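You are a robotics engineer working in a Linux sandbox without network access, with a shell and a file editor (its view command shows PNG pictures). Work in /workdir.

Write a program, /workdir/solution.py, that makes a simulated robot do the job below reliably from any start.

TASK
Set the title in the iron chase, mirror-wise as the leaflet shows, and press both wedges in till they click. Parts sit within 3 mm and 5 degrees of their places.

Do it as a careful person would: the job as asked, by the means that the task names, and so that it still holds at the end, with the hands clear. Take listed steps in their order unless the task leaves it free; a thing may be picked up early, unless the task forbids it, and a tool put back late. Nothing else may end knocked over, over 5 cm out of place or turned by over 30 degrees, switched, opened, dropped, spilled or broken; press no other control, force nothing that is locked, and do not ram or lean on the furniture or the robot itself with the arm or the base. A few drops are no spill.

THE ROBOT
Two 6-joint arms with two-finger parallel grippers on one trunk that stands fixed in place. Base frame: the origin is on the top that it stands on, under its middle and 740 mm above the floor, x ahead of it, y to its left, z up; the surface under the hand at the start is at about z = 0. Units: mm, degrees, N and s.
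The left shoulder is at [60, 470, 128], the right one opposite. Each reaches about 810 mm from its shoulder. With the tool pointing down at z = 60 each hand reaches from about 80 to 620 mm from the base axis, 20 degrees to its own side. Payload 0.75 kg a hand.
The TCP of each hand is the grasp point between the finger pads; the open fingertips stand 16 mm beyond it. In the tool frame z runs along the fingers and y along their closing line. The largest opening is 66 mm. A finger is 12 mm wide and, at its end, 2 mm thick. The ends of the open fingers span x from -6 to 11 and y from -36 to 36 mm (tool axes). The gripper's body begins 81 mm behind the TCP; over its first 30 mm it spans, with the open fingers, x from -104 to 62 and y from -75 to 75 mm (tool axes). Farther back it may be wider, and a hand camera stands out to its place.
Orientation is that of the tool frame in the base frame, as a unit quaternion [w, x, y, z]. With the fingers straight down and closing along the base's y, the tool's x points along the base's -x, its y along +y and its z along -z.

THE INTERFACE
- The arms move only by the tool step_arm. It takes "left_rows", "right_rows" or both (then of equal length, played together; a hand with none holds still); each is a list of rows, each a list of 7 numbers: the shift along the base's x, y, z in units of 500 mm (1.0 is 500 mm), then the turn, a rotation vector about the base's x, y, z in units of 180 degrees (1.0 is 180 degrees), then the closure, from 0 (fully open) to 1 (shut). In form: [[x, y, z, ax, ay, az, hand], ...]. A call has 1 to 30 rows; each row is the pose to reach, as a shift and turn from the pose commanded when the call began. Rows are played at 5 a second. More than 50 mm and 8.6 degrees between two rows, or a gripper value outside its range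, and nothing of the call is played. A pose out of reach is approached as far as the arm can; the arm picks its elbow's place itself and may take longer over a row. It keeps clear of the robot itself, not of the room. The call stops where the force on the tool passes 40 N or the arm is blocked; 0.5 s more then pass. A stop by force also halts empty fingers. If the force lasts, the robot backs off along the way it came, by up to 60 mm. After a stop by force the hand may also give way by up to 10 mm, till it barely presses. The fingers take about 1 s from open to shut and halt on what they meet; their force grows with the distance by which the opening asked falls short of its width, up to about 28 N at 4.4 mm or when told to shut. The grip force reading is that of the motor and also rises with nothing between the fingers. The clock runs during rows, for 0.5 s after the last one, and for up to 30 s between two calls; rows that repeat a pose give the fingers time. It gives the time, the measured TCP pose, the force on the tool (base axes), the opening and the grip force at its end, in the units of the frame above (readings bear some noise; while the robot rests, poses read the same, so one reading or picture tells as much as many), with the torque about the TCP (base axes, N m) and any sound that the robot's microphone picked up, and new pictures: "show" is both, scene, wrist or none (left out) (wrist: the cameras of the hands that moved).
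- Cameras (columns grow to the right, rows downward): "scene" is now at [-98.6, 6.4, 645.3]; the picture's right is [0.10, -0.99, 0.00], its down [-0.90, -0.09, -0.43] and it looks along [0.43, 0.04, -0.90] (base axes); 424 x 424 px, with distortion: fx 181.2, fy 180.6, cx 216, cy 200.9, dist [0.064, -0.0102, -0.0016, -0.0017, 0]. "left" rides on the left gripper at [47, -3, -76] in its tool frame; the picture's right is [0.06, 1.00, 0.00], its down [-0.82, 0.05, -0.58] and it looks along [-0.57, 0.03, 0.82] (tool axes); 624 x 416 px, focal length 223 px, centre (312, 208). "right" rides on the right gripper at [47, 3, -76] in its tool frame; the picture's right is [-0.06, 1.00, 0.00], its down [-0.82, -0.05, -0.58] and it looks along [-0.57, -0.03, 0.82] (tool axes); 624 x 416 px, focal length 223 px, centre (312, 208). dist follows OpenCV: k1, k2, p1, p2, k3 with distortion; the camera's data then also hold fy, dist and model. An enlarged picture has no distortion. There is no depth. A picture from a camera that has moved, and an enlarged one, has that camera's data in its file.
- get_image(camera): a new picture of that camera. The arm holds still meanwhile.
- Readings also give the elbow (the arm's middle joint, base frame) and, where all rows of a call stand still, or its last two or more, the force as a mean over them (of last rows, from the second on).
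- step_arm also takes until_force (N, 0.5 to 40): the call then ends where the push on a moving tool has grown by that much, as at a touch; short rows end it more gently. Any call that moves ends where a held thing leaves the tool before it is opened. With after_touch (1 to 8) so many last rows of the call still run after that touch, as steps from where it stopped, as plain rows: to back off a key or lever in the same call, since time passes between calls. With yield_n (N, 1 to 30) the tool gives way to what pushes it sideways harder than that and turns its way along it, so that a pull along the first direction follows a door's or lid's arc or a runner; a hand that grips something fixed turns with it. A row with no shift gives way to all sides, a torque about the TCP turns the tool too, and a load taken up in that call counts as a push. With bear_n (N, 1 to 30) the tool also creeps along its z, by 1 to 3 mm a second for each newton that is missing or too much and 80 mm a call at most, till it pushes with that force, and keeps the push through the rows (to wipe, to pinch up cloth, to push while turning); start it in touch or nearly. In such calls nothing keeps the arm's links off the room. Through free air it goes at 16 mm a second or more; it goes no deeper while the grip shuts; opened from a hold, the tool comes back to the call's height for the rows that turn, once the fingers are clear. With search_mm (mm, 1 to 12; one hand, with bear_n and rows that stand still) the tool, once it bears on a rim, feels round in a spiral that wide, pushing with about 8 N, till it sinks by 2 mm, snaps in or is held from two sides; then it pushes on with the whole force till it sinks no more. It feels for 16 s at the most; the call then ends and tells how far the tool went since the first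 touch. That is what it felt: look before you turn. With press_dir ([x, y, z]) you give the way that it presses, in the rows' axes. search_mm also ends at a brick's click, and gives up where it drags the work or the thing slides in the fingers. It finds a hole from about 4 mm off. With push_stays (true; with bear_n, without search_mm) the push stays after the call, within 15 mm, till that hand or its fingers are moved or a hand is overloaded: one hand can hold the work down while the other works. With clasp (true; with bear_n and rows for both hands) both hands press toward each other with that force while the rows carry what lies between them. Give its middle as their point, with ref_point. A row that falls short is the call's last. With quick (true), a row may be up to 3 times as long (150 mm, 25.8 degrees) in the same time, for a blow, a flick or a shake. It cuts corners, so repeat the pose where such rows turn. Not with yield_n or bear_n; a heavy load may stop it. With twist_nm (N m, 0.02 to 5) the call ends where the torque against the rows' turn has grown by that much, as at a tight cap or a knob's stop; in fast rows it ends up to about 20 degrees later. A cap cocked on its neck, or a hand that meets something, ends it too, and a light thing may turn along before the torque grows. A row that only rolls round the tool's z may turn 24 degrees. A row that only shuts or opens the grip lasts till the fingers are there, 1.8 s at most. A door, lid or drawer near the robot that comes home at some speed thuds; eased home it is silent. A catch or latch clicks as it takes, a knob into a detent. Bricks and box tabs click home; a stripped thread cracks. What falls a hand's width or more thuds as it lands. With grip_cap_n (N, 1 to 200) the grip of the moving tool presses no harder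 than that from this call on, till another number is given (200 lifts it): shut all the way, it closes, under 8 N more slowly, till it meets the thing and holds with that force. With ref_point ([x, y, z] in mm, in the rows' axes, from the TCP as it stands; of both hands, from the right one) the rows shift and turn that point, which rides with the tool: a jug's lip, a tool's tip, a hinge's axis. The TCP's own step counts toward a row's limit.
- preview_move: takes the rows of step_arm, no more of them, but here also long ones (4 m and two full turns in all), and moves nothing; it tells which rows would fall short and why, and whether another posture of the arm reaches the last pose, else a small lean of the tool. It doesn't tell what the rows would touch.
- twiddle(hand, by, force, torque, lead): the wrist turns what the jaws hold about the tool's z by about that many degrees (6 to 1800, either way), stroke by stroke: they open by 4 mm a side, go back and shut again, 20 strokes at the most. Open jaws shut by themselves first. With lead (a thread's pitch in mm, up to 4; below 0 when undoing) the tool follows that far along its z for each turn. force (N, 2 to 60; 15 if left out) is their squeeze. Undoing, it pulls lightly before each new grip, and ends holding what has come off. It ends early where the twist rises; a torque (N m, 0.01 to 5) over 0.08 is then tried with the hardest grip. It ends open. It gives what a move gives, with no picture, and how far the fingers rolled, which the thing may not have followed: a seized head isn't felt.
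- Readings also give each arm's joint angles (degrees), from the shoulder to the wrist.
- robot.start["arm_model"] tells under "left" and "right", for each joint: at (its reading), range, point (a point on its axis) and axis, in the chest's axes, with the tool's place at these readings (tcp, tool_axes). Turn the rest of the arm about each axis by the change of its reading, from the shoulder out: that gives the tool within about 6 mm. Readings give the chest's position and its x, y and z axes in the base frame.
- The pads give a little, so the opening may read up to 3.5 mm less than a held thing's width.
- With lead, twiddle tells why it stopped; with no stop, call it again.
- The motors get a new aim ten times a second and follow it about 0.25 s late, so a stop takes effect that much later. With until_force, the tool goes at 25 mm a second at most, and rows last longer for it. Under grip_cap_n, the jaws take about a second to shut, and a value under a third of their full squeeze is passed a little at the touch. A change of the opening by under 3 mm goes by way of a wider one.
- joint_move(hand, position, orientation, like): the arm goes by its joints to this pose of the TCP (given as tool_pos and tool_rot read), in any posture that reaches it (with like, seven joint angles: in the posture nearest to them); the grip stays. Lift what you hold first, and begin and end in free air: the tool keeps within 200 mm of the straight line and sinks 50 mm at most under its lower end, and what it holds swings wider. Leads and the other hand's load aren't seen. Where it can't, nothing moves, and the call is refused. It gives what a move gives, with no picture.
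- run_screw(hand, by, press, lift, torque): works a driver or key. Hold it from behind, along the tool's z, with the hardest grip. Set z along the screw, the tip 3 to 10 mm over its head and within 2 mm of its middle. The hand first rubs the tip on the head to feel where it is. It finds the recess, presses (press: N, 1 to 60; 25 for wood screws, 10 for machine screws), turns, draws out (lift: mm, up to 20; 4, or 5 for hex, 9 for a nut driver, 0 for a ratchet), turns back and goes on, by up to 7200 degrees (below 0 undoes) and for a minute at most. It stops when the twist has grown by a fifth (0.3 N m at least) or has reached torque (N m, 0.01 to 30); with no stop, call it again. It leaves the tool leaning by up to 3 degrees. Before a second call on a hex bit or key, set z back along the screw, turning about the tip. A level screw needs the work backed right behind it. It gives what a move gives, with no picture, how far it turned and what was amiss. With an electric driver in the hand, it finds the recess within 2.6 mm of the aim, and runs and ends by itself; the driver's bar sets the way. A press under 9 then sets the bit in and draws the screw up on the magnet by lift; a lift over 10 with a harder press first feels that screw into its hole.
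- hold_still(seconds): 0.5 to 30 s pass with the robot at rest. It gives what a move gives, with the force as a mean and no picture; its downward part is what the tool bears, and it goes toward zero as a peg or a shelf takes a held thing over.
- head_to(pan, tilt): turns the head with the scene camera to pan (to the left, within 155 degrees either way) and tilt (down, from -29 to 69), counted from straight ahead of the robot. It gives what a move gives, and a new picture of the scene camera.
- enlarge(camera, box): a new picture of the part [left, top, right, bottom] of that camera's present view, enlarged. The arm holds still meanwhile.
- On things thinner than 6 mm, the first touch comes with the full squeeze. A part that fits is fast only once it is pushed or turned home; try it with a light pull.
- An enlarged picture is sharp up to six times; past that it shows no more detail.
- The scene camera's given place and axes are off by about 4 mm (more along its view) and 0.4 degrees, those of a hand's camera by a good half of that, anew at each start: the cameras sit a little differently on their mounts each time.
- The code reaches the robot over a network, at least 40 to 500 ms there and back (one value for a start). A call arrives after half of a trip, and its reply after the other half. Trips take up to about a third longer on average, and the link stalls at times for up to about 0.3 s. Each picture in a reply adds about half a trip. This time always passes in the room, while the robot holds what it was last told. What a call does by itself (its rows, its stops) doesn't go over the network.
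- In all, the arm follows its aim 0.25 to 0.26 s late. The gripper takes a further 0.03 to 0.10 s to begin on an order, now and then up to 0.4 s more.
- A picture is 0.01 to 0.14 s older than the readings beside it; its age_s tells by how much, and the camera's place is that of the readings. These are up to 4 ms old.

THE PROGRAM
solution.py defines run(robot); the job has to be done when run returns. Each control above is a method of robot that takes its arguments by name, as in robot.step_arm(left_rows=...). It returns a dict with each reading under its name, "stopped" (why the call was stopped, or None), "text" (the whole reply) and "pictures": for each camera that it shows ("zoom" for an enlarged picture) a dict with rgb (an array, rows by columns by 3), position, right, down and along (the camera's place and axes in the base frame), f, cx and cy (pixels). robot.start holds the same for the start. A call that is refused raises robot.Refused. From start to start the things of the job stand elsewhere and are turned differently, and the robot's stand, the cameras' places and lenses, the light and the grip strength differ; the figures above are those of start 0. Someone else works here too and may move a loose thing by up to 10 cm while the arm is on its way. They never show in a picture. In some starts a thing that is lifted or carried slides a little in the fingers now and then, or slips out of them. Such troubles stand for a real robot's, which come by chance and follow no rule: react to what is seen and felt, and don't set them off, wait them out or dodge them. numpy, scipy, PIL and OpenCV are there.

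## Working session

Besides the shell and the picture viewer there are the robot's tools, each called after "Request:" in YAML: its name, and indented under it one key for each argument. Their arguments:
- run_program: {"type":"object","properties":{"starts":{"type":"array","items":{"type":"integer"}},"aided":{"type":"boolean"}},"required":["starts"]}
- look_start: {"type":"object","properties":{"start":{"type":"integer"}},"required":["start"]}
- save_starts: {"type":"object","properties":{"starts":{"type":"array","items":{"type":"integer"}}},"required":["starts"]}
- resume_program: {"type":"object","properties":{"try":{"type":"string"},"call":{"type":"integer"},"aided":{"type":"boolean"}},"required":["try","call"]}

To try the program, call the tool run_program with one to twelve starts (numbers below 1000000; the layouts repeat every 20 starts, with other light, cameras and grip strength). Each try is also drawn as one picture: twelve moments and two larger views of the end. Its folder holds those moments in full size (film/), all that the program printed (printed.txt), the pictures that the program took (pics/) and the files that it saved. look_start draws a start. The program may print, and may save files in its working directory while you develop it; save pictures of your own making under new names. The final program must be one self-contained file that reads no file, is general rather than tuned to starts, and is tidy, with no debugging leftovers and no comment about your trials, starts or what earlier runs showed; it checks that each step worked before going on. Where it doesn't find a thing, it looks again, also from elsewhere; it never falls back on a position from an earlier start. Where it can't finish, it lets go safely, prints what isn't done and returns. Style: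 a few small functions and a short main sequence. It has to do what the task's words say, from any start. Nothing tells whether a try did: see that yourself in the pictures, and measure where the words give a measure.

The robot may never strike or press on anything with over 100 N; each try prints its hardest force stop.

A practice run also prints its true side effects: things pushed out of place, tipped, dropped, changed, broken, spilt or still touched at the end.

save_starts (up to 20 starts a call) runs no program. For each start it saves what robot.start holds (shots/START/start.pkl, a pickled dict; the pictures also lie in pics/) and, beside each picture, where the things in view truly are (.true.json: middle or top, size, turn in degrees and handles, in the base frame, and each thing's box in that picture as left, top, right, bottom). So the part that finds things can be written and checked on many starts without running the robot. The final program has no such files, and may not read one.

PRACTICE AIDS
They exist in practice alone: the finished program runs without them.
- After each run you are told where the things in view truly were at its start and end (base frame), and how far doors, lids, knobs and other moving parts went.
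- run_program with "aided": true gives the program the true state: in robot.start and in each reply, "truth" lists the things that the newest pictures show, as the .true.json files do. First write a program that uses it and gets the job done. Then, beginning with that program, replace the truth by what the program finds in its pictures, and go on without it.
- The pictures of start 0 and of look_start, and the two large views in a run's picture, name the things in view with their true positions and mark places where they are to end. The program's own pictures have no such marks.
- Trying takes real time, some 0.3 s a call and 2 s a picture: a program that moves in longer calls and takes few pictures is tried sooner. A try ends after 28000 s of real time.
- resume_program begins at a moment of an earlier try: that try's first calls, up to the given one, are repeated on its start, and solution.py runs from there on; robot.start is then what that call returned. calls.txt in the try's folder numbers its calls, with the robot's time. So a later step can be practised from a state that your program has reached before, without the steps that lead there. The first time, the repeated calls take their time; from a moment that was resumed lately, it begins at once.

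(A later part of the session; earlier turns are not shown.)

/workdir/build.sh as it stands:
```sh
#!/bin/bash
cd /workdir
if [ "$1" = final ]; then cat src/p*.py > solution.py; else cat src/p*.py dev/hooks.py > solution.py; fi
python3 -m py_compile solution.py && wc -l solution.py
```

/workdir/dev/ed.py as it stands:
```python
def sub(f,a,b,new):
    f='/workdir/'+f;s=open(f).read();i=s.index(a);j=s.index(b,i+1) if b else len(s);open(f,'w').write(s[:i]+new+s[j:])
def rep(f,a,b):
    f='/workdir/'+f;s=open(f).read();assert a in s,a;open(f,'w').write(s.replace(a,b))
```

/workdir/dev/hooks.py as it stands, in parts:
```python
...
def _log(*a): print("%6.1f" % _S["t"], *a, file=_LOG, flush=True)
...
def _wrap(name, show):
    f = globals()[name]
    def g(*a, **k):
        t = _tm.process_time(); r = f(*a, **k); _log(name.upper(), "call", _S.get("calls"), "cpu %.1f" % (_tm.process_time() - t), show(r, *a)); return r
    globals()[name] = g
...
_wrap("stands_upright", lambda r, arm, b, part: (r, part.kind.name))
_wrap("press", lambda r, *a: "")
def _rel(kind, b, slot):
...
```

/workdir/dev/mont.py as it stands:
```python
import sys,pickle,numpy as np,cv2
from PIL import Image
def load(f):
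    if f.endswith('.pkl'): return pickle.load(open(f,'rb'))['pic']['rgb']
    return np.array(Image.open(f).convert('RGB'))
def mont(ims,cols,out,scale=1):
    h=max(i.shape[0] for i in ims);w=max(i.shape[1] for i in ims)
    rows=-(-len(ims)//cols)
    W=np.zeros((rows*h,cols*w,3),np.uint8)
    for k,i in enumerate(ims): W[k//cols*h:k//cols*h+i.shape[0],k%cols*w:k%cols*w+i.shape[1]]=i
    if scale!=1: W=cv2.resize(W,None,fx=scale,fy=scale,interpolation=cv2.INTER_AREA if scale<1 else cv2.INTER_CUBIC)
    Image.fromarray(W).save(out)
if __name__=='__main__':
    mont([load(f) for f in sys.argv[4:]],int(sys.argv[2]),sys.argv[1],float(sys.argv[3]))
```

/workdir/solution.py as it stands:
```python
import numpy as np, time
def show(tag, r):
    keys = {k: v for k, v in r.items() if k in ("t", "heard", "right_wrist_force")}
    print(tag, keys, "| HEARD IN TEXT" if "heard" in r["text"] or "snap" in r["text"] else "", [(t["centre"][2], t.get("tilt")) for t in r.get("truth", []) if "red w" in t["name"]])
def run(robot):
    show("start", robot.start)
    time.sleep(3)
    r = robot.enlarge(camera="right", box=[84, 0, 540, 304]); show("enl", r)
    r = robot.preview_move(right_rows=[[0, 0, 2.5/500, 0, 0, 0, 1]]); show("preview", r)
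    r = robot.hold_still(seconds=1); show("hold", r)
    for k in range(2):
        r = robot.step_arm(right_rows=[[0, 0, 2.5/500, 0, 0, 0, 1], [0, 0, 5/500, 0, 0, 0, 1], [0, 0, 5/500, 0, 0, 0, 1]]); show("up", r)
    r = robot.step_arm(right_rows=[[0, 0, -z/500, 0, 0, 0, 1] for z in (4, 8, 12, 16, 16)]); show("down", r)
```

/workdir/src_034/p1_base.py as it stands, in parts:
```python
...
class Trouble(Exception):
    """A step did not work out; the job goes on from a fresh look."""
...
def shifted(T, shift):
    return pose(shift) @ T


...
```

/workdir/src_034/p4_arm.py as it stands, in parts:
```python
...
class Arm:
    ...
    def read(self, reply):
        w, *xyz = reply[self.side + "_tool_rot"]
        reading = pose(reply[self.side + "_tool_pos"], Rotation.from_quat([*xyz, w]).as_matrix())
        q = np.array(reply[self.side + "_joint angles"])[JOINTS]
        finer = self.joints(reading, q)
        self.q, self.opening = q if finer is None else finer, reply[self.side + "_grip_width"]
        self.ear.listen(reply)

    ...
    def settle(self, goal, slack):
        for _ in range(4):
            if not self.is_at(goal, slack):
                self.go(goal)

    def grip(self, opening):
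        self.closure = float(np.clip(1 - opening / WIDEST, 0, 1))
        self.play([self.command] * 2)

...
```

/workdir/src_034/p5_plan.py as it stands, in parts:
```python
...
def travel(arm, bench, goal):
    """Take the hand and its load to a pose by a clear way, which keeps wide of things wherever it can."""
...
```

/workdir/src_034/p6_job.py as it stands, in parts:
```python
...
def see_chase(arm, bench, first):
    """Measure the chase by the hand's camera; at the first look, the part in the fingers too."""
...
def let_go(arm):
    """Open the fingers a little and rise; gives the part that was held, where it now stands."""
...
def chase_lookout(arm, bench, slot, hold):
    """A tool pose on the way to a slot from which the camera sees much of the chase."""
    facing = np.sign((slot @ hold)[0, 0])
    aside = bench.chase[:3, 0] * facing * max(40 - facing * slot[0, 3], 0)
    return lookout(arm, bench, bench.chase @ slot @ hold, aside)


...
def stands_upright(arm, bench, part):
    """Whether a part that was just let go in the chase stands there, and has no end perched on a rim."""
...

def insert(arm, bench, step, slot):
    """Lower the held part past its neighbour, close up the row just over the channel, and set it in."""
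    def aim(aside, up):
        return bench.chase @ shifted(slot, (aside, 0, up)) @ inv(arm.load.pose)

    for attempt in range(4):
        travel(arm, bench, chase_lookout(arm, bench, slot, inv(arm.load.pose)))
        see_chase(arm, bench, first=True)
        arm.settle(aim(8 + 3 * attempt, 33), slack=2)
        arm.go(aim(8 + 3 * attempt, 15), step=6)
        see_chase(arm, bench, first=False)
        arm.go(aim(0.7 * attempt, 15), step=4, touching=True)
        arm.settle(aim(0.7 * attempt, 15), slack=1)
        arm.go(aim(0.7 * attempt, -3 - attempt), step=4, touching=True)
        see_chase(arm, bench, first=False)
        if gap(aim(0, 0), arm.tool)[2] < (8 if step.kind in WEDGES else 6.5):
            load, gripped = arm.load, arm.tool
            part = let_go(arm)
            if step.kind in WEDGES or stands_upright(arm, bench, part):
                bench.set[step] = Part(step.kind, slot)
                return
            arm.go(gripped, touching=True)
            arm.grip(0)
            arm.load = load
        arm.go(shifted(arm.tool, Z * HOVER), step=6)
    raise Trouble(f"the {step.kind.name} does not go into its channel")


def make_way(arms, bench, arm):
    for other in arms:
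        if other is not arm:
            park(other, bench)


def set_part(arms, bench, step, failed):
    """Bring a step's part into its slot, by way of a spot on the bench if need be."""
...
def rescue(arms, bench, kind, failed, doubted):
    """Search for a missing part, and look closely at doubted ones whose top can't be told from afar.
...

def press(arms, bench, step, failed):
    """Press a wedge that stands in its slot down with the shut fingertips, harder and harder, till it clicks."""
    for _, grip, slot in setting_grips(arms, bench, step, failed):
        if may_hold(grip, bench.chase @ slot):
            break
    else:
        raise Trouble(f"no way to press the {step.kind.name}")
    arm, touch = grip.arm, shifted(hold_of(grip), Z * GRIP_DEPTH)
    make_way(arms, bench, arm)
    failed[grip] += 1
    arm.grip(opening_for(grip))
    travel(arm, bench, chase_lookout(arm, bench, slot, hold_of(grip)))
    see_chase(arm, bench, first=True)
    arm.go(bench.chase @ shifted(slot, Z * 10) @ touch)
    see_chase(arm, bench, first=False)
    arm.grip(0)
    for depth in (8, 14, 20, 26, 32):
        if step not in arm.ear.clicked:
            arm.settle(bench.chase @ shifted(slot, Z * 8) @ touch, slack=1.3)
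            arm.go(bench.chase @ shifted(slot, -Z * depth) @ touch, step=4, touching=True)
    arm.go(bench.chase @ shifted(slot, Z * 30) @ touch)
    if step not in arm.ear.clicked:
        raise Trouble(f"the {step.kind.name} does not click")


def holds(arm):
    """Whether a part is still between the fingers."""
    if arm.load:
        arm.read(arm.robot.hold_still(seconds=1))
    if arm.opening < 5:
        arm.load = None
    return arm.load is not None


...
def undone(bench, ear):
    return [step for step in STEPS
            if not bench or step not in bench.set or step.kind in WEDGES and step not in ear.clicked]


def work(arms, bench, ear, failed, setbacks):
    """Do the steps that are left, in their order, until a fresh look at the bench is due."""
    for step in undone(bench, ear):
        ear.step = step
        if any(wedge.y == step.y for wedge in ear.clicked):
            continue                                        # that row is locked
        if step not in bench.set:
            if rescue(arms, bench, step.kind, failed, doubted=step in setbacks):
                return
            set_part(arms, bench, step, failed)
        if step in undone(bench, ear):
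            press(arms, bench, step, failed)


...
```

View /workdir/runs/034_start69/film.png

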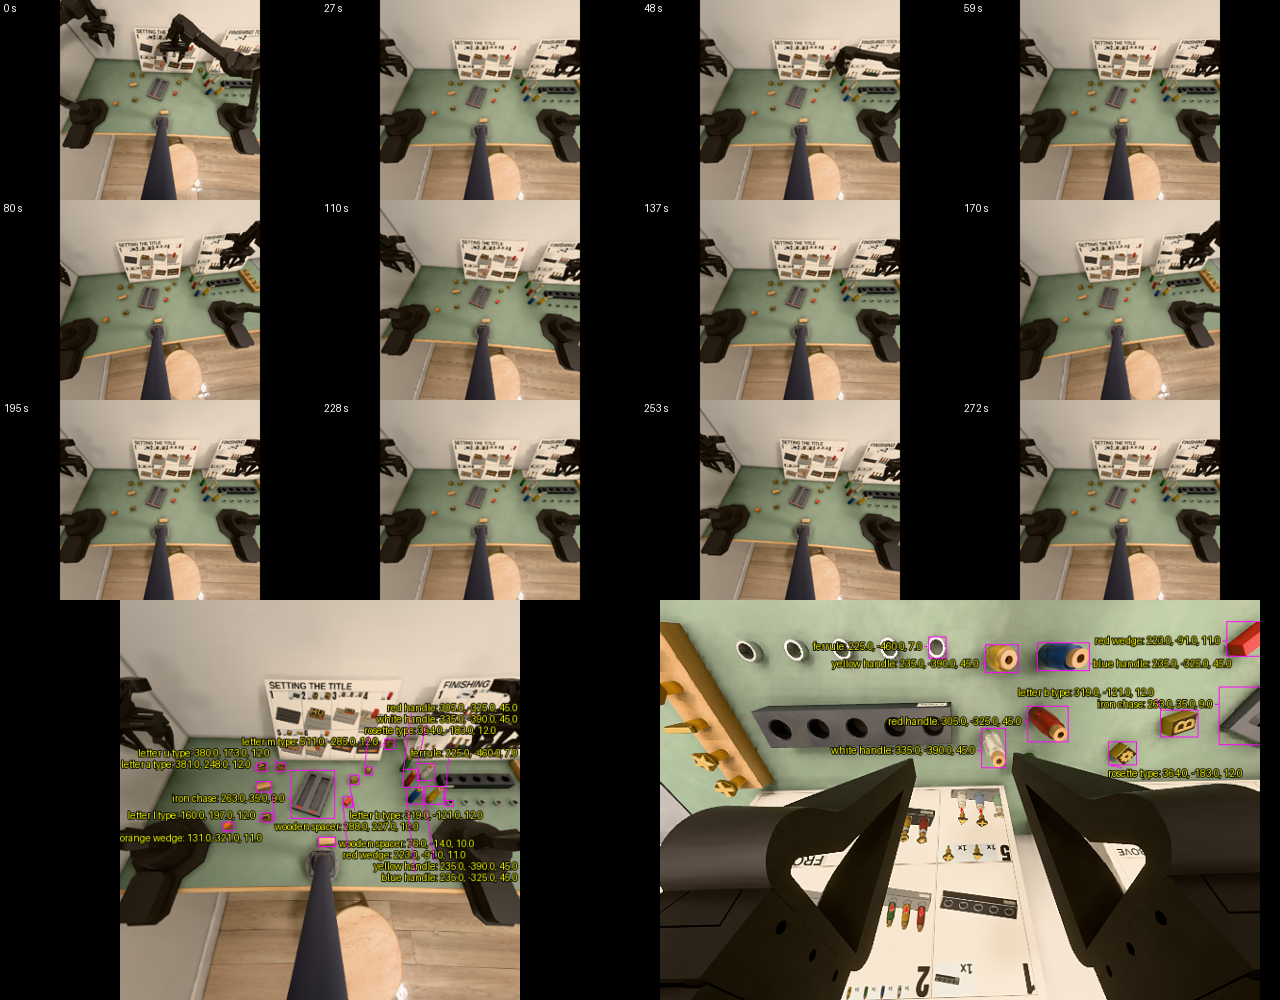

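```bash
cd /workdir; cat dev/ed.py; cat src/p3_find.py
```

```text
def sub(f,a,b,new):
    f='/workdir/'+f;s=open(f).read();i=s.index(a);j=s.index(b,i+1) if b else len(s);open(f,'w').write(s[:i]+new+s[j:])
def rep(f,a,b):
    f='/workdir/'+f;s=open(f).read();assert a in s,a;open(f,'w').write(s.replace(a,b))
# ---------------------------------------------------------------------------------------------
# Finding things with the scene camera

BENCH_X, BENCH_Y = np.arange(-40.0, 620), np.arange(-420.0, 520)
PANS = (0, 0, -8, 4)                                        # of the head, look after look
LEAFLET_SLOPE = 2.45
Found = namedtuple("Found", "kind pose score")


def bench_view(robot, pan=0):
    """Six enlarged pictures, joined into one that looks straight down at one pixel to the mm."""
    wide = robot.head_to(pan=pan, tilt=60)["pictures"]["scene"]
    grid = np.stack(np.meshgrid(BENCH_X, BENCH_Y, [0.0], indexing="ij"), -1)[:, :, 0]
    tone, weight = 0, 1e-6
    for v in (-0.13, 0.22):
        for u in np.array([-0.52, -0.1, 0.32]) + 0.5 * np.radians(pan):
            box = (np.array([u, v, u, v]) + (-0.25, -0.25, 0.25, 0.25)) * wide["f"] + (wide["cx"], wide["cy"]) * 2
            tile = robot.enlarge(camera="scene", box=[round(b) for b in box])["pictures"]["zoom"]
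            view = View(tones(tile["rgb"]), tile, camera_pose(tile))
            uv = view.project(grid)
            share = np.minimum(uv, len(view.tone) - 1 - uv).min(-1, keepdims=True).clip(0, 40)
            tone, weight = tone + share * view.at(uv), weight + share
    eye = view.eye
    lens = dict(f=eye[2], cx=eye[1] - BENCH_Y[0] + 0.5, cy=eye[0] - BENCH_X[0] + 0.5)
    return View(np.float32(tone / weight), lens, pose(eye, np.column_stack([Y, X, -Z])))


def warm(tone):
    """1 where the tone is that of brass, wood or a wedge, 0 on the mat."""
    return np.clip((tone @ WARMTH - 0.08) / 0.14, 0, 1).astype(np.float32)


def foreign(tone):
    """1 where the tone is not that of the mat."""
    return np.clip((np.hypot(tone[..., 1], 0.5 * tone[..., 2]) - 0.05) / 0.06, 0, 1).astype(np.float32)


def turned_grid(reach, pitch, yaw):
    """A square grid's points, in the axes of a thing that is turned by yaw."""
    ticks = np.arange(-reach, reach + 1, pitch)
    return np.stack(np.meshgrid(ticks, ticks, indexing="ij"), -1) @ turn(Z * yaw)[:2, :2]


def contrast(inside, around):
    return (inside / inside.sum() - around / around.sum()).astype(np.float32)


def peak_of(scores):
    return scores.max(), np.array(np.unravel_index(scores.argmax(), scores.shape))


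def find_chase(view):
    """The chase's pose: a slab of its size on the mat, with two red marks at one end."""
    xs, ys = np.arange(-100.0, 640, 3), np.arange(-440.0, 520, 3)
    tone = view.plan(pose(Z * CHASE[2]), xs, ys)
    slab, red = foreign(tone), np.clip((tone[..., 1] - 0.5 * tone[..., 2] - 0.3) / 0.4, 0, 1)
    best = (-1, None)
    for yaw in range(0, 360, 4):
        local = turned_grid(120, 3, yaw)
        beyond = (np.abs(local) - CHASE[:2] / 2).max(-1)
        off_mark = np.min([(np.abs(local - (np.mean(MARK_X), row)) - (4, 8)).max(-1) for row in CHANNELS], 0)
        scores = cv2.matchTemplate(slab, contrast(beyond < 0, (beyond > 6) & (beyond < 18)), cv2.TM_CCORR)
        scores += 0.5 * cv2.matchTemplate(red, contrast(off_mark < 1, (off_mark > 3) & (off_mark < 6)), cv2.TM_CCORR)
        score, (i, j) = peak_of(scores)
        if score > best[0]:
            best = (score, flat(xs[i] + 120, ys[j] + 120, 0, yaw))
    fit = fit_edges(view, chase_edges, best[1], np.diag([2.5, 2.5, 0.5, 0.1, 0.1, 2]))
    if best[0] < 0.9:
        raise Trouble("the chase is not seen")
    return flat(*fit.pose[:2, 3], 0, yaw_of(fit.pose))


def match_outline(view, warmth, kind, spot):
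    """The pose near spot in which a part's silhouette covers most warm pixels and leaves fewest."""
    best = Found(kind, None, -1)
    middle, reach = view.project(spot), max(kind.size) // 2
    patch = cv2.getRectSubPix(warmth, (97 + 2 * reach,) * 2, tuple(middle))
    for yaw in range(0, 180, 5):
        T = flat(*spot, yaw)
        outline = np.float32(view.project(moved(T, corners(kind.size))) - middle + 48)
        inside = cv2.fillConvexPoly(np.zeros((97, 97), np.uint8), np.int32(cv2.convexHull(outline) * 8), 1, shift=3)
        around = cv2.dilate(inside, np.ones((9, 9))) - inside
        score, at = peak_of(cv2.matchTemplate(patch, contrast(inside, around), cv2.TM_CCORR))
        if score > best.score:
            best = Found(kind, shifted(T, np.r_[at - reach, 0] * (1 - spot[2] / view.eye[2])), score)
    return best


@cache
def face_patterns(kind):
    """A type's face at many yaws: the yaws, which pixels are face, and the glyph's pattern on them."""
    picture = np.zeros((161, 161), np.float32)
    for stroke in GLYPHS[kind]:
        cv2.polylines(picture, [np.int32(np.rint(np.array(stroke) * 4 + 80))], False, 1, round(4 * STROKE))
    picture = cv2.GaussianBlur(picture, (0, 0), 2.5)
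    yaws = np.arange(0, 360 // len(kind.turns), 4)
    local = np.float32([turned_grid(20, 1, yaw).reshape(-1, 2) for yaw in yaws])
    face = np.float32((np.abs(local) < np.array(kind.size[:2]) / 2 - 1).all(-1))
    glyph = cv2.remap(picture, local * 4 + 80, None, cv2.INTER_LINEAR) * face
    return yaws, face, unit(glyph - face * (glyph.sum(1) / face.sum(1))[:, None])


def match_glyph(view, kind, spot, reach=10):
    """The pose near spot in which a type's face correlates best with the picture."""
    yaws, face, glyph = face_patterns(kind)
    ticks = np.arange(-20.0 - reach, 21 + reach)
    light = view.plan(pose(spot + Z * (kind.size[2] / 2 + 0.8 * RELIEF)), ticks, ticks)[..., 0]
    patches = sliding_window_view(light, (41, 41)).reshape(-1, 41 * 41)
    spread = patches ** 2 @ face.T - (patches @ face.T) ** 2 / face.sum(1)
    score, (at, yaw) = peak_of(patches @ glyph.T / np.sqrt(spread.clip(1)))
    shift = np.array(divmod(at, 2 * reach + 1)) - reach
    return Found(kind, flat(*spot + np.r_[shift, 0], yaws[yaw]), score)


def shows_glyph(view, kind, T):
    """Whether the upright part at T has the face of its kind, the right way round."""
    if kind not in GLYPHS:
        return True
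    found = match_glyph(view, kind, T[:3, 3], reach=3)
    return found.score > 0.55 and any(abs(wrap(yaw_of(inv(T) @ found.pose) - yaw)) < 20 for yaw in kind.turns)


def is_bare(view, spot, load):
    """Whether the mat shows round a spot, as far as the fingers and their load let it be seen."""
    points = spot + [(x, y, 0) for x, y in product(range(-28, 29, 2), repeat=2) if np.hypot(x, y) < 29]
    return np.sum((view.at(view.project(points)[None])[0] @ REDNESS > 0.15) & view.sees(points, [load])) < 25


def colour_of(tone):
    """The colour of a patch of warm pixels."""
    _, redness, yellowness = np.median(tone, 0)
    if redness > min(0.38 + 0.3 * yellowness, 0.5):
        return "red" if redness - 0.5 * yellowness > 0.72 else "orange"
    return "yellow" if yellowness > 0.8 else "wood"


def blobs(mask, clutter, apart):
    """How much each pixel is like the middle of a small thing that stands free, and where that peaks."""
    blob = cv2.GaussianBlur(mask, (0, 0), 7) - cv2.GaussianBlur(clutter, (0, 0), 24)
    return blob, np.argwhere((blob > 0.25) & (blob == maximum_filter(blob, apart)))


def find_parts(view, chase, wanted):
    """The likeliest parts on the mat outside the chase; wanted counts them by kind."""
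    warmth = warm(view.tone)
    found = []
    for i, j in blobs(warmth, foreign(view.tone), 21)[1]:
        spot = np.array([BENCH_X[i], BENCH_Y[j], 0])
        spot += (view.eye - spot) * 11 / view.eye[2]
        near = np.s_[max(i - 7, 0):i + 8, max(j - 7, 0):j + 8]
        if (np.abs(moved(inv(chase), spot)) < CHASE / 2 + 5)[:2].all() or warmth[near].mean() < 0.5:
            continue
        colour = colour_of(view.tone[near][warmth[near] > 0.5])
        for kind in wanted:
            spot[2] = kind.size[2] / 2
            if kind in GLYPHS:
                found.append(match_glyph(view, kind, spot))
            elif kind.colour == colour:
                found.append(match_outline(view, warmth, kind, spot))
    parts = []
    for kind, T, score in sorted(found, key=lambda part: -part.score):
        apart = all(np.linalg.norm(gap(T, other.pose)[:2]) > 17 for other in parts)
        if score > 0.75 and apart and sum(other.kind == kind for other in parts) < wanted[kind]:
            parts.append(Part(kind, T))
    return parts


def slots(step):
    """The poses, in the chase's frame, in which a step's part looks right."""
    return [flat(step.x, step.y, FLOOR + step.kind.size[2] / 2, yaw) for yaw in step.kind.turns]


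def find_set(view, chase, step):
    """A step's part, posed in the chase's frame, if it is seen in its slot."""
    kind, slot = step.kind, slots(step)[0]
    if kind in GLYPHS:
        found = match_glyph(view, kind, (chase @ slot)[:3, 3], reach=9)
        there = inv(chase) @ found.pose
        right = found.score > 0.75 and any((np.abs(gap(there, T)) < (8, 3, 1, 1, 1, 8)).all() for T in slots(step))
        return Part(kind, there) if right else None
    xs, ys = (np.arange(4 - side / 2, side / 2 - 3) for side in kind.size[:2])
    top = view.plan(chase @ shifted(slot, Z * kind.size[2] / 2), xs, ys).reshape(-1, 3)
    filled = np.mean(top @ (WARMTH + 0.4 * LIGHT) > 0.2) > 0.85
    return Part(kind, slot) if filled and colour_of(top) == kind.colour else None


def cover(view, boxes, margin):
    """The pixels that (pose, size) boxes take up, with a margin in mm."""
    covered = np.zeros(view.tone.shape[:2], np.uint8)
    for T, size in boxes:
        outline = view.project(moved(T, corners(np.add(size, (2 * margin, 2 * margin, margin)))))
        cv2.fillConvexPoly(covered, np.int32(cv2.convexHull(np.float32(outline))), 1)
    return covered > 0


def find_strays(view, chase, boxes):
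    """Where something with a part's colour lies that no box explains, likeliest place first."""
    marks = [(chase @ pose((np.mean(MARK_X), row, CHASE[2])), (8, 16, 0)) for row in CHANNELS]
    vivid = warm(view.tone) * (view.tone > (0, 0.5, 0.45)).any(-1) * ~cover(view, boxes[1:] + marks, 2)
    blob, peaks = blobs(vivid, foreign(view.tone) * ~cover(view, boxes, 3), 61)
    spots = []
    for i, j in sorted(peaks, key=lambda at: -blob[tuple(at)]):
        near = np.s_[max(i - 35, 0):i + 36, max(j - 35, 0):j + 36]
        spot = np.r_[center_of_mass(blob[near] > 0.6 * blob[i, j]), 0] + (BENCH_X[near[0]][0], BENCH_Y[near[1]][0], 0)
        spots.append(spot + (view.eye - spot) * (25 if cover(view, boxes[:1], 0)[i, j] else 11) / view.eye[2])
    return spots


def outline_on_bench(points):
    return np.int32(cv2.convexHull(np.float32(points[:, 1::-1] - (BENCH_Y[0], BENCH_X[0]))))


def standing_heights(view, boxes):
    """How high things may stand on each mm of the bench, the (pose, size) boxes left out.
    Wide things at the back are the wall and the leaflets that lean on it. Any other thing is as
    high as the mat is hidden behind it, and tall only near its front."""
    patches = label((cv2.blur(foreign(view.tone), (5, 5)) < 0.6) | cover(view, boxes, 4))[0]
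    hidden = (patches == 0) | (np.bincount(patches.ravel())[patches] < 1000)    # small green patches are not the mat
    shadow = View(np.uint8(hidden), view.lens, view.camera)
    above = [shadow.plan(pose(Z * z), BENCH_X, BENCH_Y) for z in range(0, 200, 5)]
    below = [shadow.plan(pose(Z * z), BENCH_X, BENCH_Y) for z in range(-45, 0, 5)]
    heights = np.minimum(5.0 * np.minimum.accumulate(above).sum(0), 95 - 55 * np.min(below, 0))
    heights[:, :45] = 95 * (heights[:, :45] > 0)            # what these hide is off the map
    back = cv2.morphologyEx(np.min(above, 0) * (BENCH_X > 250)[:, None], cv2.MORPH_OPEN, np.ones((1, 71)))
    foot = len(back) - np.minimum.accumulate(back[::-1]).sum(0, int)
    wall = int(np.percentile(foot, 85))
    heights[np.arange(len(back))[:, None] > minimum_filter(foot, 31) - 4] = 0
    flank = maximum_filter(foot, 9) - minimum_filter(foot, 9) > 7
    foot = grey_opening(np.where(flank, wall, foot), 45)
    heights = heights.clip(min=LEAFLET_SLOPE * (np.arange(len(back))[:, None] - minimum_filter(foot, 21) + 2))
    heights[wall:] = 400
    return heights


# ---------------------------------------------------------------------------------------------
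# How a fallen part lies, from several views of the hand's camera

def face_fit(view, kind, T):
    """How well the faces that show suit a part at T: a type's top is patterned, all else is plain."""
    half, eye, score = np.array(kind.size) / 2, moved(inv(T), view.eye), 0
    grid = np.array(list(product(np.linspace(-0.75, 0.75, 11), repeat=2)))
    plane = np.insert(grid, 2, 1, 1)
    for k, sign in product(range(3), (-1, 1)):
        light = view.at(view.project(moved(T, np.insert(grid, k, sign, 1) * half))[None])[0, :, 0]
        rough = min(np.std(light - plane @ np.linalg.lstsq(plane, light)[0]), 0.25)
        facing = np.clip(2 * sign * unit(eye - sign * half)[k], 0, 1)
        score += facing * (3 * (rough - 0.15) if kind in GLYPHS and (k, sign) == (2, 1) else 0.04 - rough)
    return score


def guesses(kind, spot, on_chase):
    """(head start, pose, freedom) for the ways that a part may lie: on a face, or anyhow on the chase."""
    for axis, tip, yaw in product((X, Y), (0, 45, 90, 135, 180), range(0, 360, 30)):
        T = lying(kind, *spot[:2], yaw, tip * axis)
        if tip % 180 == 0 and (axis is Y or yaw >= 180) or tip == 180 and kind not in GLYPHS:
            continue
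        if tip % 90 == 0:
            yield 0.05 + 0.03 * (tip == 0), T, np.diag([5, 5, 1, 0.7, 0.7, 10])
        for z in (25, 40) if on_chase else ():
            yield 0, shifted(T, Z * (z - T[2, 3])), np.diag([5, 5, 4, 10, 10, 10])


def fit_fallen(views, kind, trials, boxes):
    """The best of some guesses at a part's pose, each fitted to one view after the other, and its score."""
    for view in views:
        fitted = []
        for score, T, freedom in trials:
            fit = fit_edges(view, partial(part_edges, kind), T, freedom, boxes, retries=0)
            fitted.append((score + (fit.closeness + face_fit(view, kind, fit.pose)) / len(views), fit.pose, freedom))
        trials = sorted(fitted, key=lambda trial: -trial[0])[:36]
    return Found(kind, trials[0][1], trials[0][0])
```

```bash
cd /workdir; cat dev/p3.py dev/pv.py dev/lib.py
```

```text
"""offline plan, with travel, for every part of saved surveys (no robot body check)"""
from lib import *
from multiprocessing import Pool
class R:
    start=None
    def preview_move(**k): return dict(text='ok')
fs={}
for f in sorted(glob.glob('runs/02[34579]_*/survey0.pkl')+glob.glob('runs/030*/survey0.pkl')): fs[int(re.search(r'start(\d+)',f)[1])%20]=f
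def _f(self,path,touching=False):
    if self.objection(path): raise Trouble('objection')
    q=self.q
    for T in path: q=self.joints(T,q)
    self.q=q;self.command=self.tool
Arm.follow=_f;Arm.anchor=lambda self:setattr(self,'command',self.tool)
def one(s):
    f=fs[s];R.start=pickle.load(open(f'shots/{s}/start.pkl','rb'));arms=[Arm(R,x,Ear()) for x in('left','right')];b=Bench(bench_view(FakeRobot(f)));o=[];t0=time.time()
    for a in arms: a.q=a.joints(park_pose(a))
    for st in STEPS:
        t=st.kind.name.split()[-1][:3]+':'
        try:
            while st not in b.set:
                part,g,sl,sp=choose(arms,b,st,Counter());a=g.arm
                t+='%s%d%s%s%s'%(a.side[0],g.yaw,'L%d'%g.lean if g.lean else '','M%d'%b.margin if b.margin<8 else '','' if sp is None else '*')
                make_way(arms,b,a)
                a.opening=opening_for(g);h=hold_of(g);travel(a,b,shifted(part.pose@h,Z*HOVER));b.loose=[p for p in b.loose if p is not part]
                a.load=Part(part.kind,inv(h));a.opening=width_of(g)
                if sp is None:
                    travel(a,b,chase_lookout(a,b,sl,h))
                    a.go(b.chase@sl@h);a.go(shifted(a.tool,Z*35));b.set[st]=Part(st.kind,sl)
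                else: travel(a,b,lookout(a,b,sp@h,-40*(sp@h)[:3,0]*(1,1,0)));a.go(shifted(sp,Z*30)@h);b.loose.append(Part(st.kind,sp))
                a.load=None
        except Trouble as e:
            t+=' FAIL(%s)'%e
            for a in arms: a.q=a.joints(park_pose(a));a.load=None
        o.append(t)
    return ' '.join([str(s),*o,'%.0fs'%(time.time()-t0)])
if __name__=='__main__':
    for r in Pool(2).imap(one,[int(a) for a in sys.argv[1:]] or sorted(fs)): print(r,flush=True)
"""helpers: survey from a run's saved pics"""
from lib import *
class PicRobot:
    def __init__(s,d,n=0):
        fs=sorted(glob.glob(d+'/pics/*.json'));i=[k for k,f in enumerate(fs) if f.endswith('_scene.json') and '/000_' not in f][n];s.fs=fs[i:];s.i=0
    def pic(s):
        f=s.fs[s.i];s.i+=1;p=json.load(open(f));p['rgb']=np.array(Image.open(f[:-4]+'png').convert('RGB'));return p
    def head_to(s,**k): return dict(pictures=dict(scene=s.pic()))
    def enlarge(s,**k): return dict(pictures=dict(zoom=s.pic()))
class R:
    start=None
    class Refused(Exception): pass
    def preview_move(**k): return dict(text='ok')
PATHS=[]
def _f(self,path,touching=False):
    if self.objection(path): raise Trouble('objection')
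    q=self.q;PATHS.append((self,[self.tool]+path,self.opening))
    for T in path: q=self.joints(T,q)
    self.q=q;self.command=self.tool
Arm.follow=_f;Arm.anchor=lambda self:setattr(self,'command',self.tool)
def arms_for(s):
    R.start=pickle.load(open(f'shots/{s%20}/start.pkl','rb'));arms=[Arm(R,x,Ear()) for x in('left','right')]
    for a in arms: a.q=a.joints(park_pose(a))
    return arms
import os;os.chdir("/workdir")
import glob,pickle,json,time,sys
from PIL import Image
sys.path.insert(0,'/workdir/dev')
for _f in sorted(glob.glob('/workdir/src/p*.py')): exec(compile(open(_f).read(),_f,'exec'))
from mont import mont,load
np.set_printoptions(precision=2,suppress=True,linewidth=200)
def draw(rgb,view,edges,T,boxes=(),col=(0,255,255),s=1):
    e=edges(moved(inv(T),view.eye));P=moved(T,e[:,:3]);uv=view.project(P)[view.sees(P,boxes)]
    for u,v in (uv+.5)*s-.5: cv2.circle(rgb,(int(round(u*16)),int(round(v*16))),12,col,-1,cv2.LINE_AA,4)
    return rgb
def truth(s): return {t['name']+('2' if i==8 else ''):t for i,t in enumerate(json.load(open(f'/workdir/shots/{s}/pics/000_scene.true.json'))['things'])}
def read_pose(r,side):
    q=r[side+'_tool_rot'];return pose(r[side+'_tool_pos'],Rotation.from_quat([*q[1:],q[0]]).as_matrix())
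class FakeRobot:
    def __init__(s,f): s.S=pickle.load(open(f,'rb'));s.i=0
    def head_to(s,**k): return dict(pictures=dict(scene=s.S['wide']))
    def enlarge(s,**k): s.i+=1;return dict(pictures=dict(zoom=s.S['tiles'][s.i-1]))
NAME={M:'letter m type',U:'letter u type',B:'letter b type',L:'letter l type',A:'letter a type',ROSETTE:'rosette type',SPACER:'wooden spacer',RED:'red wedge',ORANGE:'orange wedge'}
KINDS=(M,U,B,L,A,ROSETTE,SPACER,RED,ORANGE)
def gray(a): return np.repeat((np.clip(a,0,1)*255).astype(np.uint8)[...,None],3,2)
```

```bash
cd /workdir; cat > /tmp/e.py <<'EOF'
exec(open('dev/ed.py').read())
f='src/p6_job.py'
sub(f,'def insert(arm','def make_way','''def leave_upright(arm, bench, home):
    """Let the held part go if it is down in its channel, and take it again unless it stands upright there."""
    load, gripped = arm.load, arm.tool
    if gap(home, gripped)[2] > 6.5:
        return False
    if stands_upright(arm, bench, let_go(arm)):
        return True
    arm.go(gripped, touching=True)
    arm.grip(0)
    arm.load = load
    return False


def leave_clicked(arm, step, home):
    """Press the held wedge, harder and harder, till it clicks, and let it go then. As nothing is heard
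    between two calls, it may be home already; so each press begins by drawing it up."""
    for depth in (8, 13, 18):
        if step not in arm.ear.clicked and gap(home, arm.tool)[2] < 8:
            for up in (8, -depth, -3):
                arm.go(shifted(home, Z * up), step=4, touching=True)
    if step in arm.ear.clicked:
        let_go(arm)
    return arm.load is None


def insert(arm, bench, step, slot):
    """Lower the held part past its neighbour, close up the row just over the channel, and set it in."""
    def aim(aside, up):
        return bench.chase @ shifted(slot, (aside, 0, up)) @ inv(arm.load.pose)

    for attempt in range(4):
        travel(arm, bench, chase_lookout(arm, bench, slot, inv(arm.load.pose)))
        see_chase(arm, bench, first=True)
        arm.settle(aim(8 + 3 * attempt, 33), slack=2)
        arm.go(aim(8 + 3 * attempt, 15), step=6)
        see_chase(arm, bench, first=False)
        arm.go(aim(0.7 * attempt, 15), step=4, touching=True)
        arm.settle(aim(0.7 * attempt, 15), slack=1)
        arm.go(aim(0.7 * attempt, -3 - attempt), step=4, touching=True)
        see_chase(arm, bench, first=False)
        if leave_clicked(arm, step, aim(0, 0)) if step.kind in WEDGES else leave_upright(arm, bench, aim(0, 0)):
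            bench.set[step] = Part(step.kind, slot)
            return
        arm.go(shifted(arm.tool, Z * HOVER), step=6)
    raise Trouble(f"the {step.kind.name} does not go into its channel")


''')
sub(f,'def press(','def holds','')
rep(f,'''        if step not in bench.set:
            if rescue(arms, bench, step.kind, failed, doubted=step in setbacks):
                return
            set_part(arms, bench, step, failed)
        if step in undone(bench, ear):
            press(arms, bench, step, failed)
''','''        if step in bench.set:                               # a wedge that has not clicked is set anew
            bench.loose.append(Part(step.kind, bench.chase @ bench.set.pop(step).pose))
        elif rescue(arms, bench, step.kind, failed, doubted=step in setbacks):
            return
        set_part(arms, bench, step, failed)
''')
rep('dev/hooks.py','_wrap("press", lambda r, *a: "")','_wrap("leave_clicked", lambda r, *a: r)')
EOF
python3 /tmp/e.py; ./build.sh; grep -n "GRIP_DEPTH\|setting_grips" src/*.py
```

```text
1563 solution.py
src/p5_plan.py:130:GRIP_DEPTH = 8.5                                            # fingertips under a part's top
src/p5_plan.py:140:    height = grip.kind.size[2] / 2 - GRIP_DEPTH + 0.1 * abs(grip.lean)
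src/p5_plan.py:213:def setting_grips(arms, bench, step, failed):
src/p5_plan.py:234:    heights, sets = bench.heights(without=part), setting_grips(arms, bench, step, failed)
```

Request:
resume_program:
  try: "034_start79"
  call: 298
  aided: true

```text
start 79: the program ran to its end; ended at 583 s after 299 calls; force stops 0; side effects: none; picture: runs/037_start79/film.png
truly, at the start (base frame, mm): iron chase middle [333.0, 90.0, 9.0], turned -89.0 degrees; letter m type middle [197.0, 100.0, 12.0], turned -127.0 degrees; letter u type middle [92.0, 261.0, 12.0], turned -6.0 degrees; letter b type middle [307.0, -93.0, 12.0], turned 56.0 degrees; letter l type middle [239.0, 224.0, 12.0], turned 156.0 degrees; letter a type middle [143.0, 206.0, 12.0], turned 171.0 degrees; rosette type middle [475.0, -180.0, 12.0], turned 95.0 degrees; wooden spacer middle [312.0, 386.0, 10.0], turned -162.0 degrees; wooden spacer middle [153.0, -66.0, 10.0], turned -145.0 degrees; red wedge middle [354.0, -148.0, 11.0], turned -122.0 degrees; orange wedge middle [312.0, 245.0, 11.0], turned -100.0 degrees; title leaflet middle [482.0, 100.0, 147.0], turned -90.0 degrees; green handle middle [375.0, -225.0, 45.0], turned -90.0 degrees; red handle middle [305.0, -225.0, 45.0], turned -90.0 degrees; blue handle middle [235.0, -225.0, 45.0], turned -90.0 degrees; white handle middle [335.0, -290.0, 45.0], turned -90.0 degrees
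truly, at the end (base frame, mm): iron chase middle [333.0, 90.0, 9.0], turned -89.0 degrees; letter m type middle [356.0, 147.0, 20.0], turned -89.0 degrees; letter u type middle [357.0, 120.0, 20.0], turned -89.0 degrees; letter b type middle [356.0, 96.0, 20.0], turned -89.0 degrees; letter l type middle [357.0, 74.0, 20.0], turned -89.0 degrees; letter a type middle [357.0, 49.0, 20.0], turned -89.0 degrees; rosette type middle [305.0, 98.0, 20.0], turned 1.0 degrees; wooden spacer middle [304.0, 135.0, 18.0], turned 91.0 degrees; wooden spacer middle [305.0, 61.0, 18.0], turned 91.0 degrees; red wedge middle [358.0, 26.0, 19.0], turned -89.0 degrees; orange wedge middle [306.0, 26.0, 19.0], turned -89.0 degrees; iron tool stand middle [310.0, -470.0, 17.0], turned -90.0 degrees; tool leaflet middle [481.0, -470.0, 147.0], turned -90.0 degrees; ferrule middle [225.0, -470.0, 7.0], turned -90.0 degrees; ferrule middle [225.0, -415.0, 7.0], turned -90.0 degrees; ferrule middle [225.0, -525.0, 7.0], turned -90.0 degrees
The title is set, and both wedges have clicked.
VERDICT ok, worst 1.1 mm
```

```bash
cd /workdir; grep -v -E "preview" runs/037_start79/log.txt | head -45 | cut -c1-190; grep -E "heard|LEAVE" runs/037_start79/log.txt
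```

```text
   0.0 resumed ['stopped', 'text', 't', 'left_tool_pos', 'left_tool_rot', 'left_wrist_force', 'left_moment', 'left_grip_width', 'left_grasp_force', 'left_joint angles', 'left_elbow', 'right_
   0.0 fingers 1.0 [ 2.1 -2.  -2.5]
 287.9 fingers 0.9545454545454546 [-0.2  1.2 -0.4]
 290.0   move left n 1 to [270. 440. 240.] miss [ 1.2  1.4  0.3  0.1 -0.   0.1]  trim [-0.05, 0.05] w 66.2
 295.8   move right n 21 to [ 270. -440.  240.] miss [-1.9  0.3  2.1  0.2 -0.3  0.5]  trim [0.4, -0.0] w 65.6
 296.9 enlarge keys ['stopped', 'text', '4.51 times; it has an f, cx and cy of its own', 'truth', 'pictures']
 296.9 CHOOSE call 12 cpu 1.3 ('red wedge', 'left', 0, 0, 'margin', 8, array([349.9,  27.2]), 'direct')
 324.2   move left n 20 to [350.   24.7  82.5] miss [ 1.   1.   0.7 -0.   0.2  0. ]  trim [-0.05, 0.14] w 43.1
 324.2   fit 1 red wedge  sup 0.96 doubt [0.4 0.2 1. ] chg [ 5.3 -1.2  2.2 -0.5 -0.8  1.3]
 326.1   move left n 3 to [350.4  24.6  59.5] miss [ 0.4  0.9 -1.   0.3 -0.1  0.1]  trim [-0.07, 0.11] w 43.1
 327.6   move left n 3 to [350.4  24.6  37.5] miss [-0.8 -0.   0.7 -0.3  0.1 -0.1]  trim [0.02, -0.01] w 43.1
 327.6   fit 2 red wedge  sup 0.67 doubt [0.4 0.1 0.5] chg [ 1.5  0.6 -1.5  0.1 -0.1  0.3]
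 330.1   move left n 1 to [350.6  24.6  37.4] miss [-1.3 -0.4  0.4 -0.1 -0.1 -0.2]  trim [0.07, -0.07] w 43.1
 331.2   move left n 1 to [350.6  24.6  37.4] miss [-0.5 -0.5  1.   0.2  0.  -0. ]  trim [0.04, 0.03] w 43.1
 334.2 REPLY step_arm None {'heard': 'pop'}
 334.2   move left n 5 to [350.6  24.6  82.4] miss [-0.7 -0.6 -1.8  0.  -0.1  0.1]  trim [0.02, -0.06] w 29.1
 334.2   fit 3 red wedge held sup 1.00 doubt [0.2 0.1 0.5] chg [ 0.  -0.7 -1.4  0.4  0.   0.1]
 334.2 PICK call 24 cpu 2.0 ('held', array([ 0.9,  0. ,  2.5,  0. ,  0.5, -0.1]), 'err', array([ 0.3, -0. ,  0.1,  0.6,  0.7, -1. ]))
 336.9   move left n 6 to [348.  127.8  85. ] miss [ 0.5 -0.7  1.4 -0.2 -0.   0.1]  trim [0.03, 0.12] w 29.1
 336.9   fit 4 red wedge held sup 1.00 doubt [0.2 0.1 0.5] chg [-0.1 -0.5 -0.1 -0.1  0.1  0. ]
 336.9   fit 5 chase  sup 0.94 doubt [0.1 0.1 0.2] chg [-0.6 -3.3 -1.5 -0.3  0.1 -0.4]
 336.9 SEE_CHASE call 26 cpu 0.5 est [-41.8  24.7  66.9] yaw 0.5 true [-40.6  22.7  67. ] yaw 0.0
 340.8   move left n 12 to [349.9  15.8  73.1] miss [-0.5  0.7 -0.7 -0.  -0.2  0.2]  trim [0.25, -0.37] w 29.1
 342.2   move left n 3 to [349.9  15.8  55.1] miss [-0.3 -0.8 -0.4  0.1 -0.1 -0.1]  trim [0.19, -0.28] w 29.1
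 342.2   fit 6 chase  sup 0.88 doubt [0.2 0.2 0.3] chg [ 1.   1.4  0.4  0.2 -0.  -0.3]
 342.2 SEE_CHASE call 29 cpu 0.2 est [73.8 23.  33.4] yaw 0.1 true [74.4 21.7 33. ] yaw -1.0
 344.0   move left n 3 to [349.9  23.9  55.1] miss [-2.3 -1.9 -1.5  0.3  0.4 -0.5] touch trim [0.19, -0.28] w 29.1
 345.1   move left n 1 to [349.9  23.9  55.1] miss [-1.9 -1.7 -1.3  0.2  0.2 -0.5]  trim [0.09, -0.16] w 29.1
 346.1   move left n 1 to [349.9  23.9  55.1] miss [-1.9 -1.6 -1.2  0.2  0.2 -0.5]  trim [-0.01, -0.05] w 29.1
 347.2   move left n 1 to [349.9  23.9  55.1] miss [-1.4 -1.  -0.7  0.2 -0.  -0. ]  trim [-0.06, 0.02] w 29.1
 348.2   move left n 1 to [349.9  23.9  55.1] miss [-0.5 -0.1 -0.8  0.2  0.2 -0. ]  trim [-0.12, 0.08] w 29.1
 350.1   move left n 5 to [349.9  23.9  37.1] miss [ 0.9  0.5  4.2 -0.3 -0.2  0. ] touch trim [-0.12, 0.08] w 29.1
 350.1   fit 7 chase  sup 0.86 doubt [0.2 0.2 0.2] chg [ 0.5  0.4  0.2  0.  -0.   0. ]
 350.1 SEE_CHASE call 36 cpu 0.2 est [63.8 24.4 20. ] yaw -0.0 true [64.4 22.9 20. ] yaw -1.0
 351.7   move left n 2 to [350.1  24.   48.1] miss [ 0.1  0.6  0.1 -0.1  0.  -0. ] touch trim [-0.12, 0.08] w 29.1
 353.6 REPLY step_arm None {'heard': 'snap'}
 353.6   move left n 5 to [350.1  24.   32.1] miss [ 0.9 -0.   7.7 -0.3 -0.2  0.3] touch trim [-0.12, 0.08] w 29.1
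 354.7   move left n 1 to [350.1  24.   37.1] miss [ 0.9 -0.1  2.8 -0.3 -0.2  0.1] touch trim [-0.12, 0.08] w 29.1
 358.4   move left n 4 to [351.2  23.4  75.2] miss [-1.   1.   0.2  0.2  0.1 -0. ]  trim [-0.08, 0.02] w 37.9
 358.4 LEAVE_CLICKED call 41 cpu 0.2 True
 358.4 INSERT call 41 cpu 1.5 ('true [ 0.6 -0.1  0. ]', 'err', array([ 0.2, -0.2,  0.2,  0.5,  0.9, -0.6]))
 358.4 CHOOSE call 41 cpu 1.5 ('spacer', 'left', 0, 0, 'margin', 8, array([302.2, 382.4]), 'direct')
 367.0   move left n 20 to [304.6 383.1  72.5] miss [ 1.1 -0.2  2.  -0.2 -0.7 -0.2]  trim [0.25, 0.02] w 35.1
 367.0   fit 8 spacer  sup 1.00 doubt [0.2 0.1 0.5] chg [ 3.   0.1 -0.3 -0.2 -0.2  3.3]
 368.8   move left n 3 to [306.  383.9  49.4] miss [-0.1 -0.5 -1.2 -0.   0.4  0.1]  trim [0.12, 0.06] w 35.1
 334.2 REPLY step_arm None {'heard': 'pop'}
 353.6 REPLY step_arm None {'heard': 'snap'}
 358.4 LEAVE_CLICKED call 41 cpu 0.2 True
 559.4 REPLY step_arm None {'heard': 'snap'}
 562.9 LEAVE_CLICKED call 165 cpu 0.1 True
```

```bash
cd /workdir; cat > dev/exp_press.py <<'EOF'

# ---- practice only: be deaf to the first click of each wedge, and stop the red one 4 mm proud, to exercise leave_clicked ----
_listen0 = Ear.listen; _DEAF = set()
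def _listen1(self, reply):
    if "snap" in str(reply.get("heard")) and self.step not in _DEAF:
        _DEAF.add(self.step); _log("deaf"); return
    _listen0(self, reply)
Ear.listen = _listen1
EOF
./build.sh; cat dev/exp_press.py >> solution.py; grep -n "INSERT\|CHOOSE" runs/034_start63/log.txt | head -12 | cut -c1-120; awk '$2>300 && $2<318' runs/034_start63/calls.txt | head -20
```

```text
1563 solution.py
6:  12.7 CHOOSE call 11 cpu 1.2 ('letter M', 'right', 0, 0, 'margin', 8, array([ 129.2, -145.5]), 'direct')
34:  78.2 INSERT call 34 cpu 2.3 ('true [ 0.4 -0.2  0.5]', 'err', array([ 0. , -0.4,  0.3,  0.5,  0.6,  1.3]))
36:  78.2 CHOOSE call 34 cpu 1.4 ('letter U', 'left', 180, 0, 'margin', 8, array([264.8, 259.5]), 'direct')
67: 134.7 INSERT call 59 cpu 1.6 ('true [-0.5 -0.7  0.5]', 'err', array([-0.2, -0.3,  0. ,  2.7, -0.8,  1.3]))
69: 134.7 CHOOSE call 59 cpu 1.4 ('letter B', 'right', 180, 0, 'margin', 8, array([ 127.2, -281.2]), 'direct')
98: 195.3 INSERT call 84 cpu 2.2 ('true [0.5 0.7 0.5]', 'err', array([ 0. , -0.5,  0.5,  0.8, -0.2,  1.4]))
100: 195.3 CHOOSE call 84 cpu 1.4 ('letter L', 'left', 0, 12, 'margin', 8, array([ 45.6, 204.5]), 'direct')
131: 265.5 INSERT call 112 cpu 2.1 ('true [-0.9 -0.5  0.5]', 'err', array([-0.2, -0.4,  0.1,  2.4, -1.2,  0.8]))
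132: 265.5 CHOOSE call 112 cpu 0.7 ('letter A', 'left', 180, 0, 'margin', 8, array([171.4, -42.3]), 'direct')
162: 316.9 INSERT call 137 cpu 2.1 ('true [-1.  -0.   0.5]', 'err', array([-0.2, -0.4,  0.1,  2.7, -0.8,  0.9]))
164: 316.9 CHOOSE call 137 cpu 1.2 ('red wedge', 'right', 0, -12, 'margin', 8, array([  76.1, -216.3]), 'direct')
176: 408.3 CHOOSE call 164 cpu 1.6 ('red wedge', 'right', 180, -12, 'margin', 8, array([ 110.5, -143.5]), 'direct')
215 301.2 s step_arm
216 301.6 s enlarge
217 302.5 s preview_move
218 304.0 s step_arm
219 304.5 s preview_move
220 305.8 s step_arm
221 306.3 s preview_move
222 307.7 s step_arm
223 308.1 s preview_move
224 309.4 s step_arm
225 309.9 s preview_move
226 312.1 s step_arm
227 312.5 s enlarge
228 314.5 s step_arm
229 314.9 s preview_move
230 316.9 s step_arm
231 317.4 s enlarge
```

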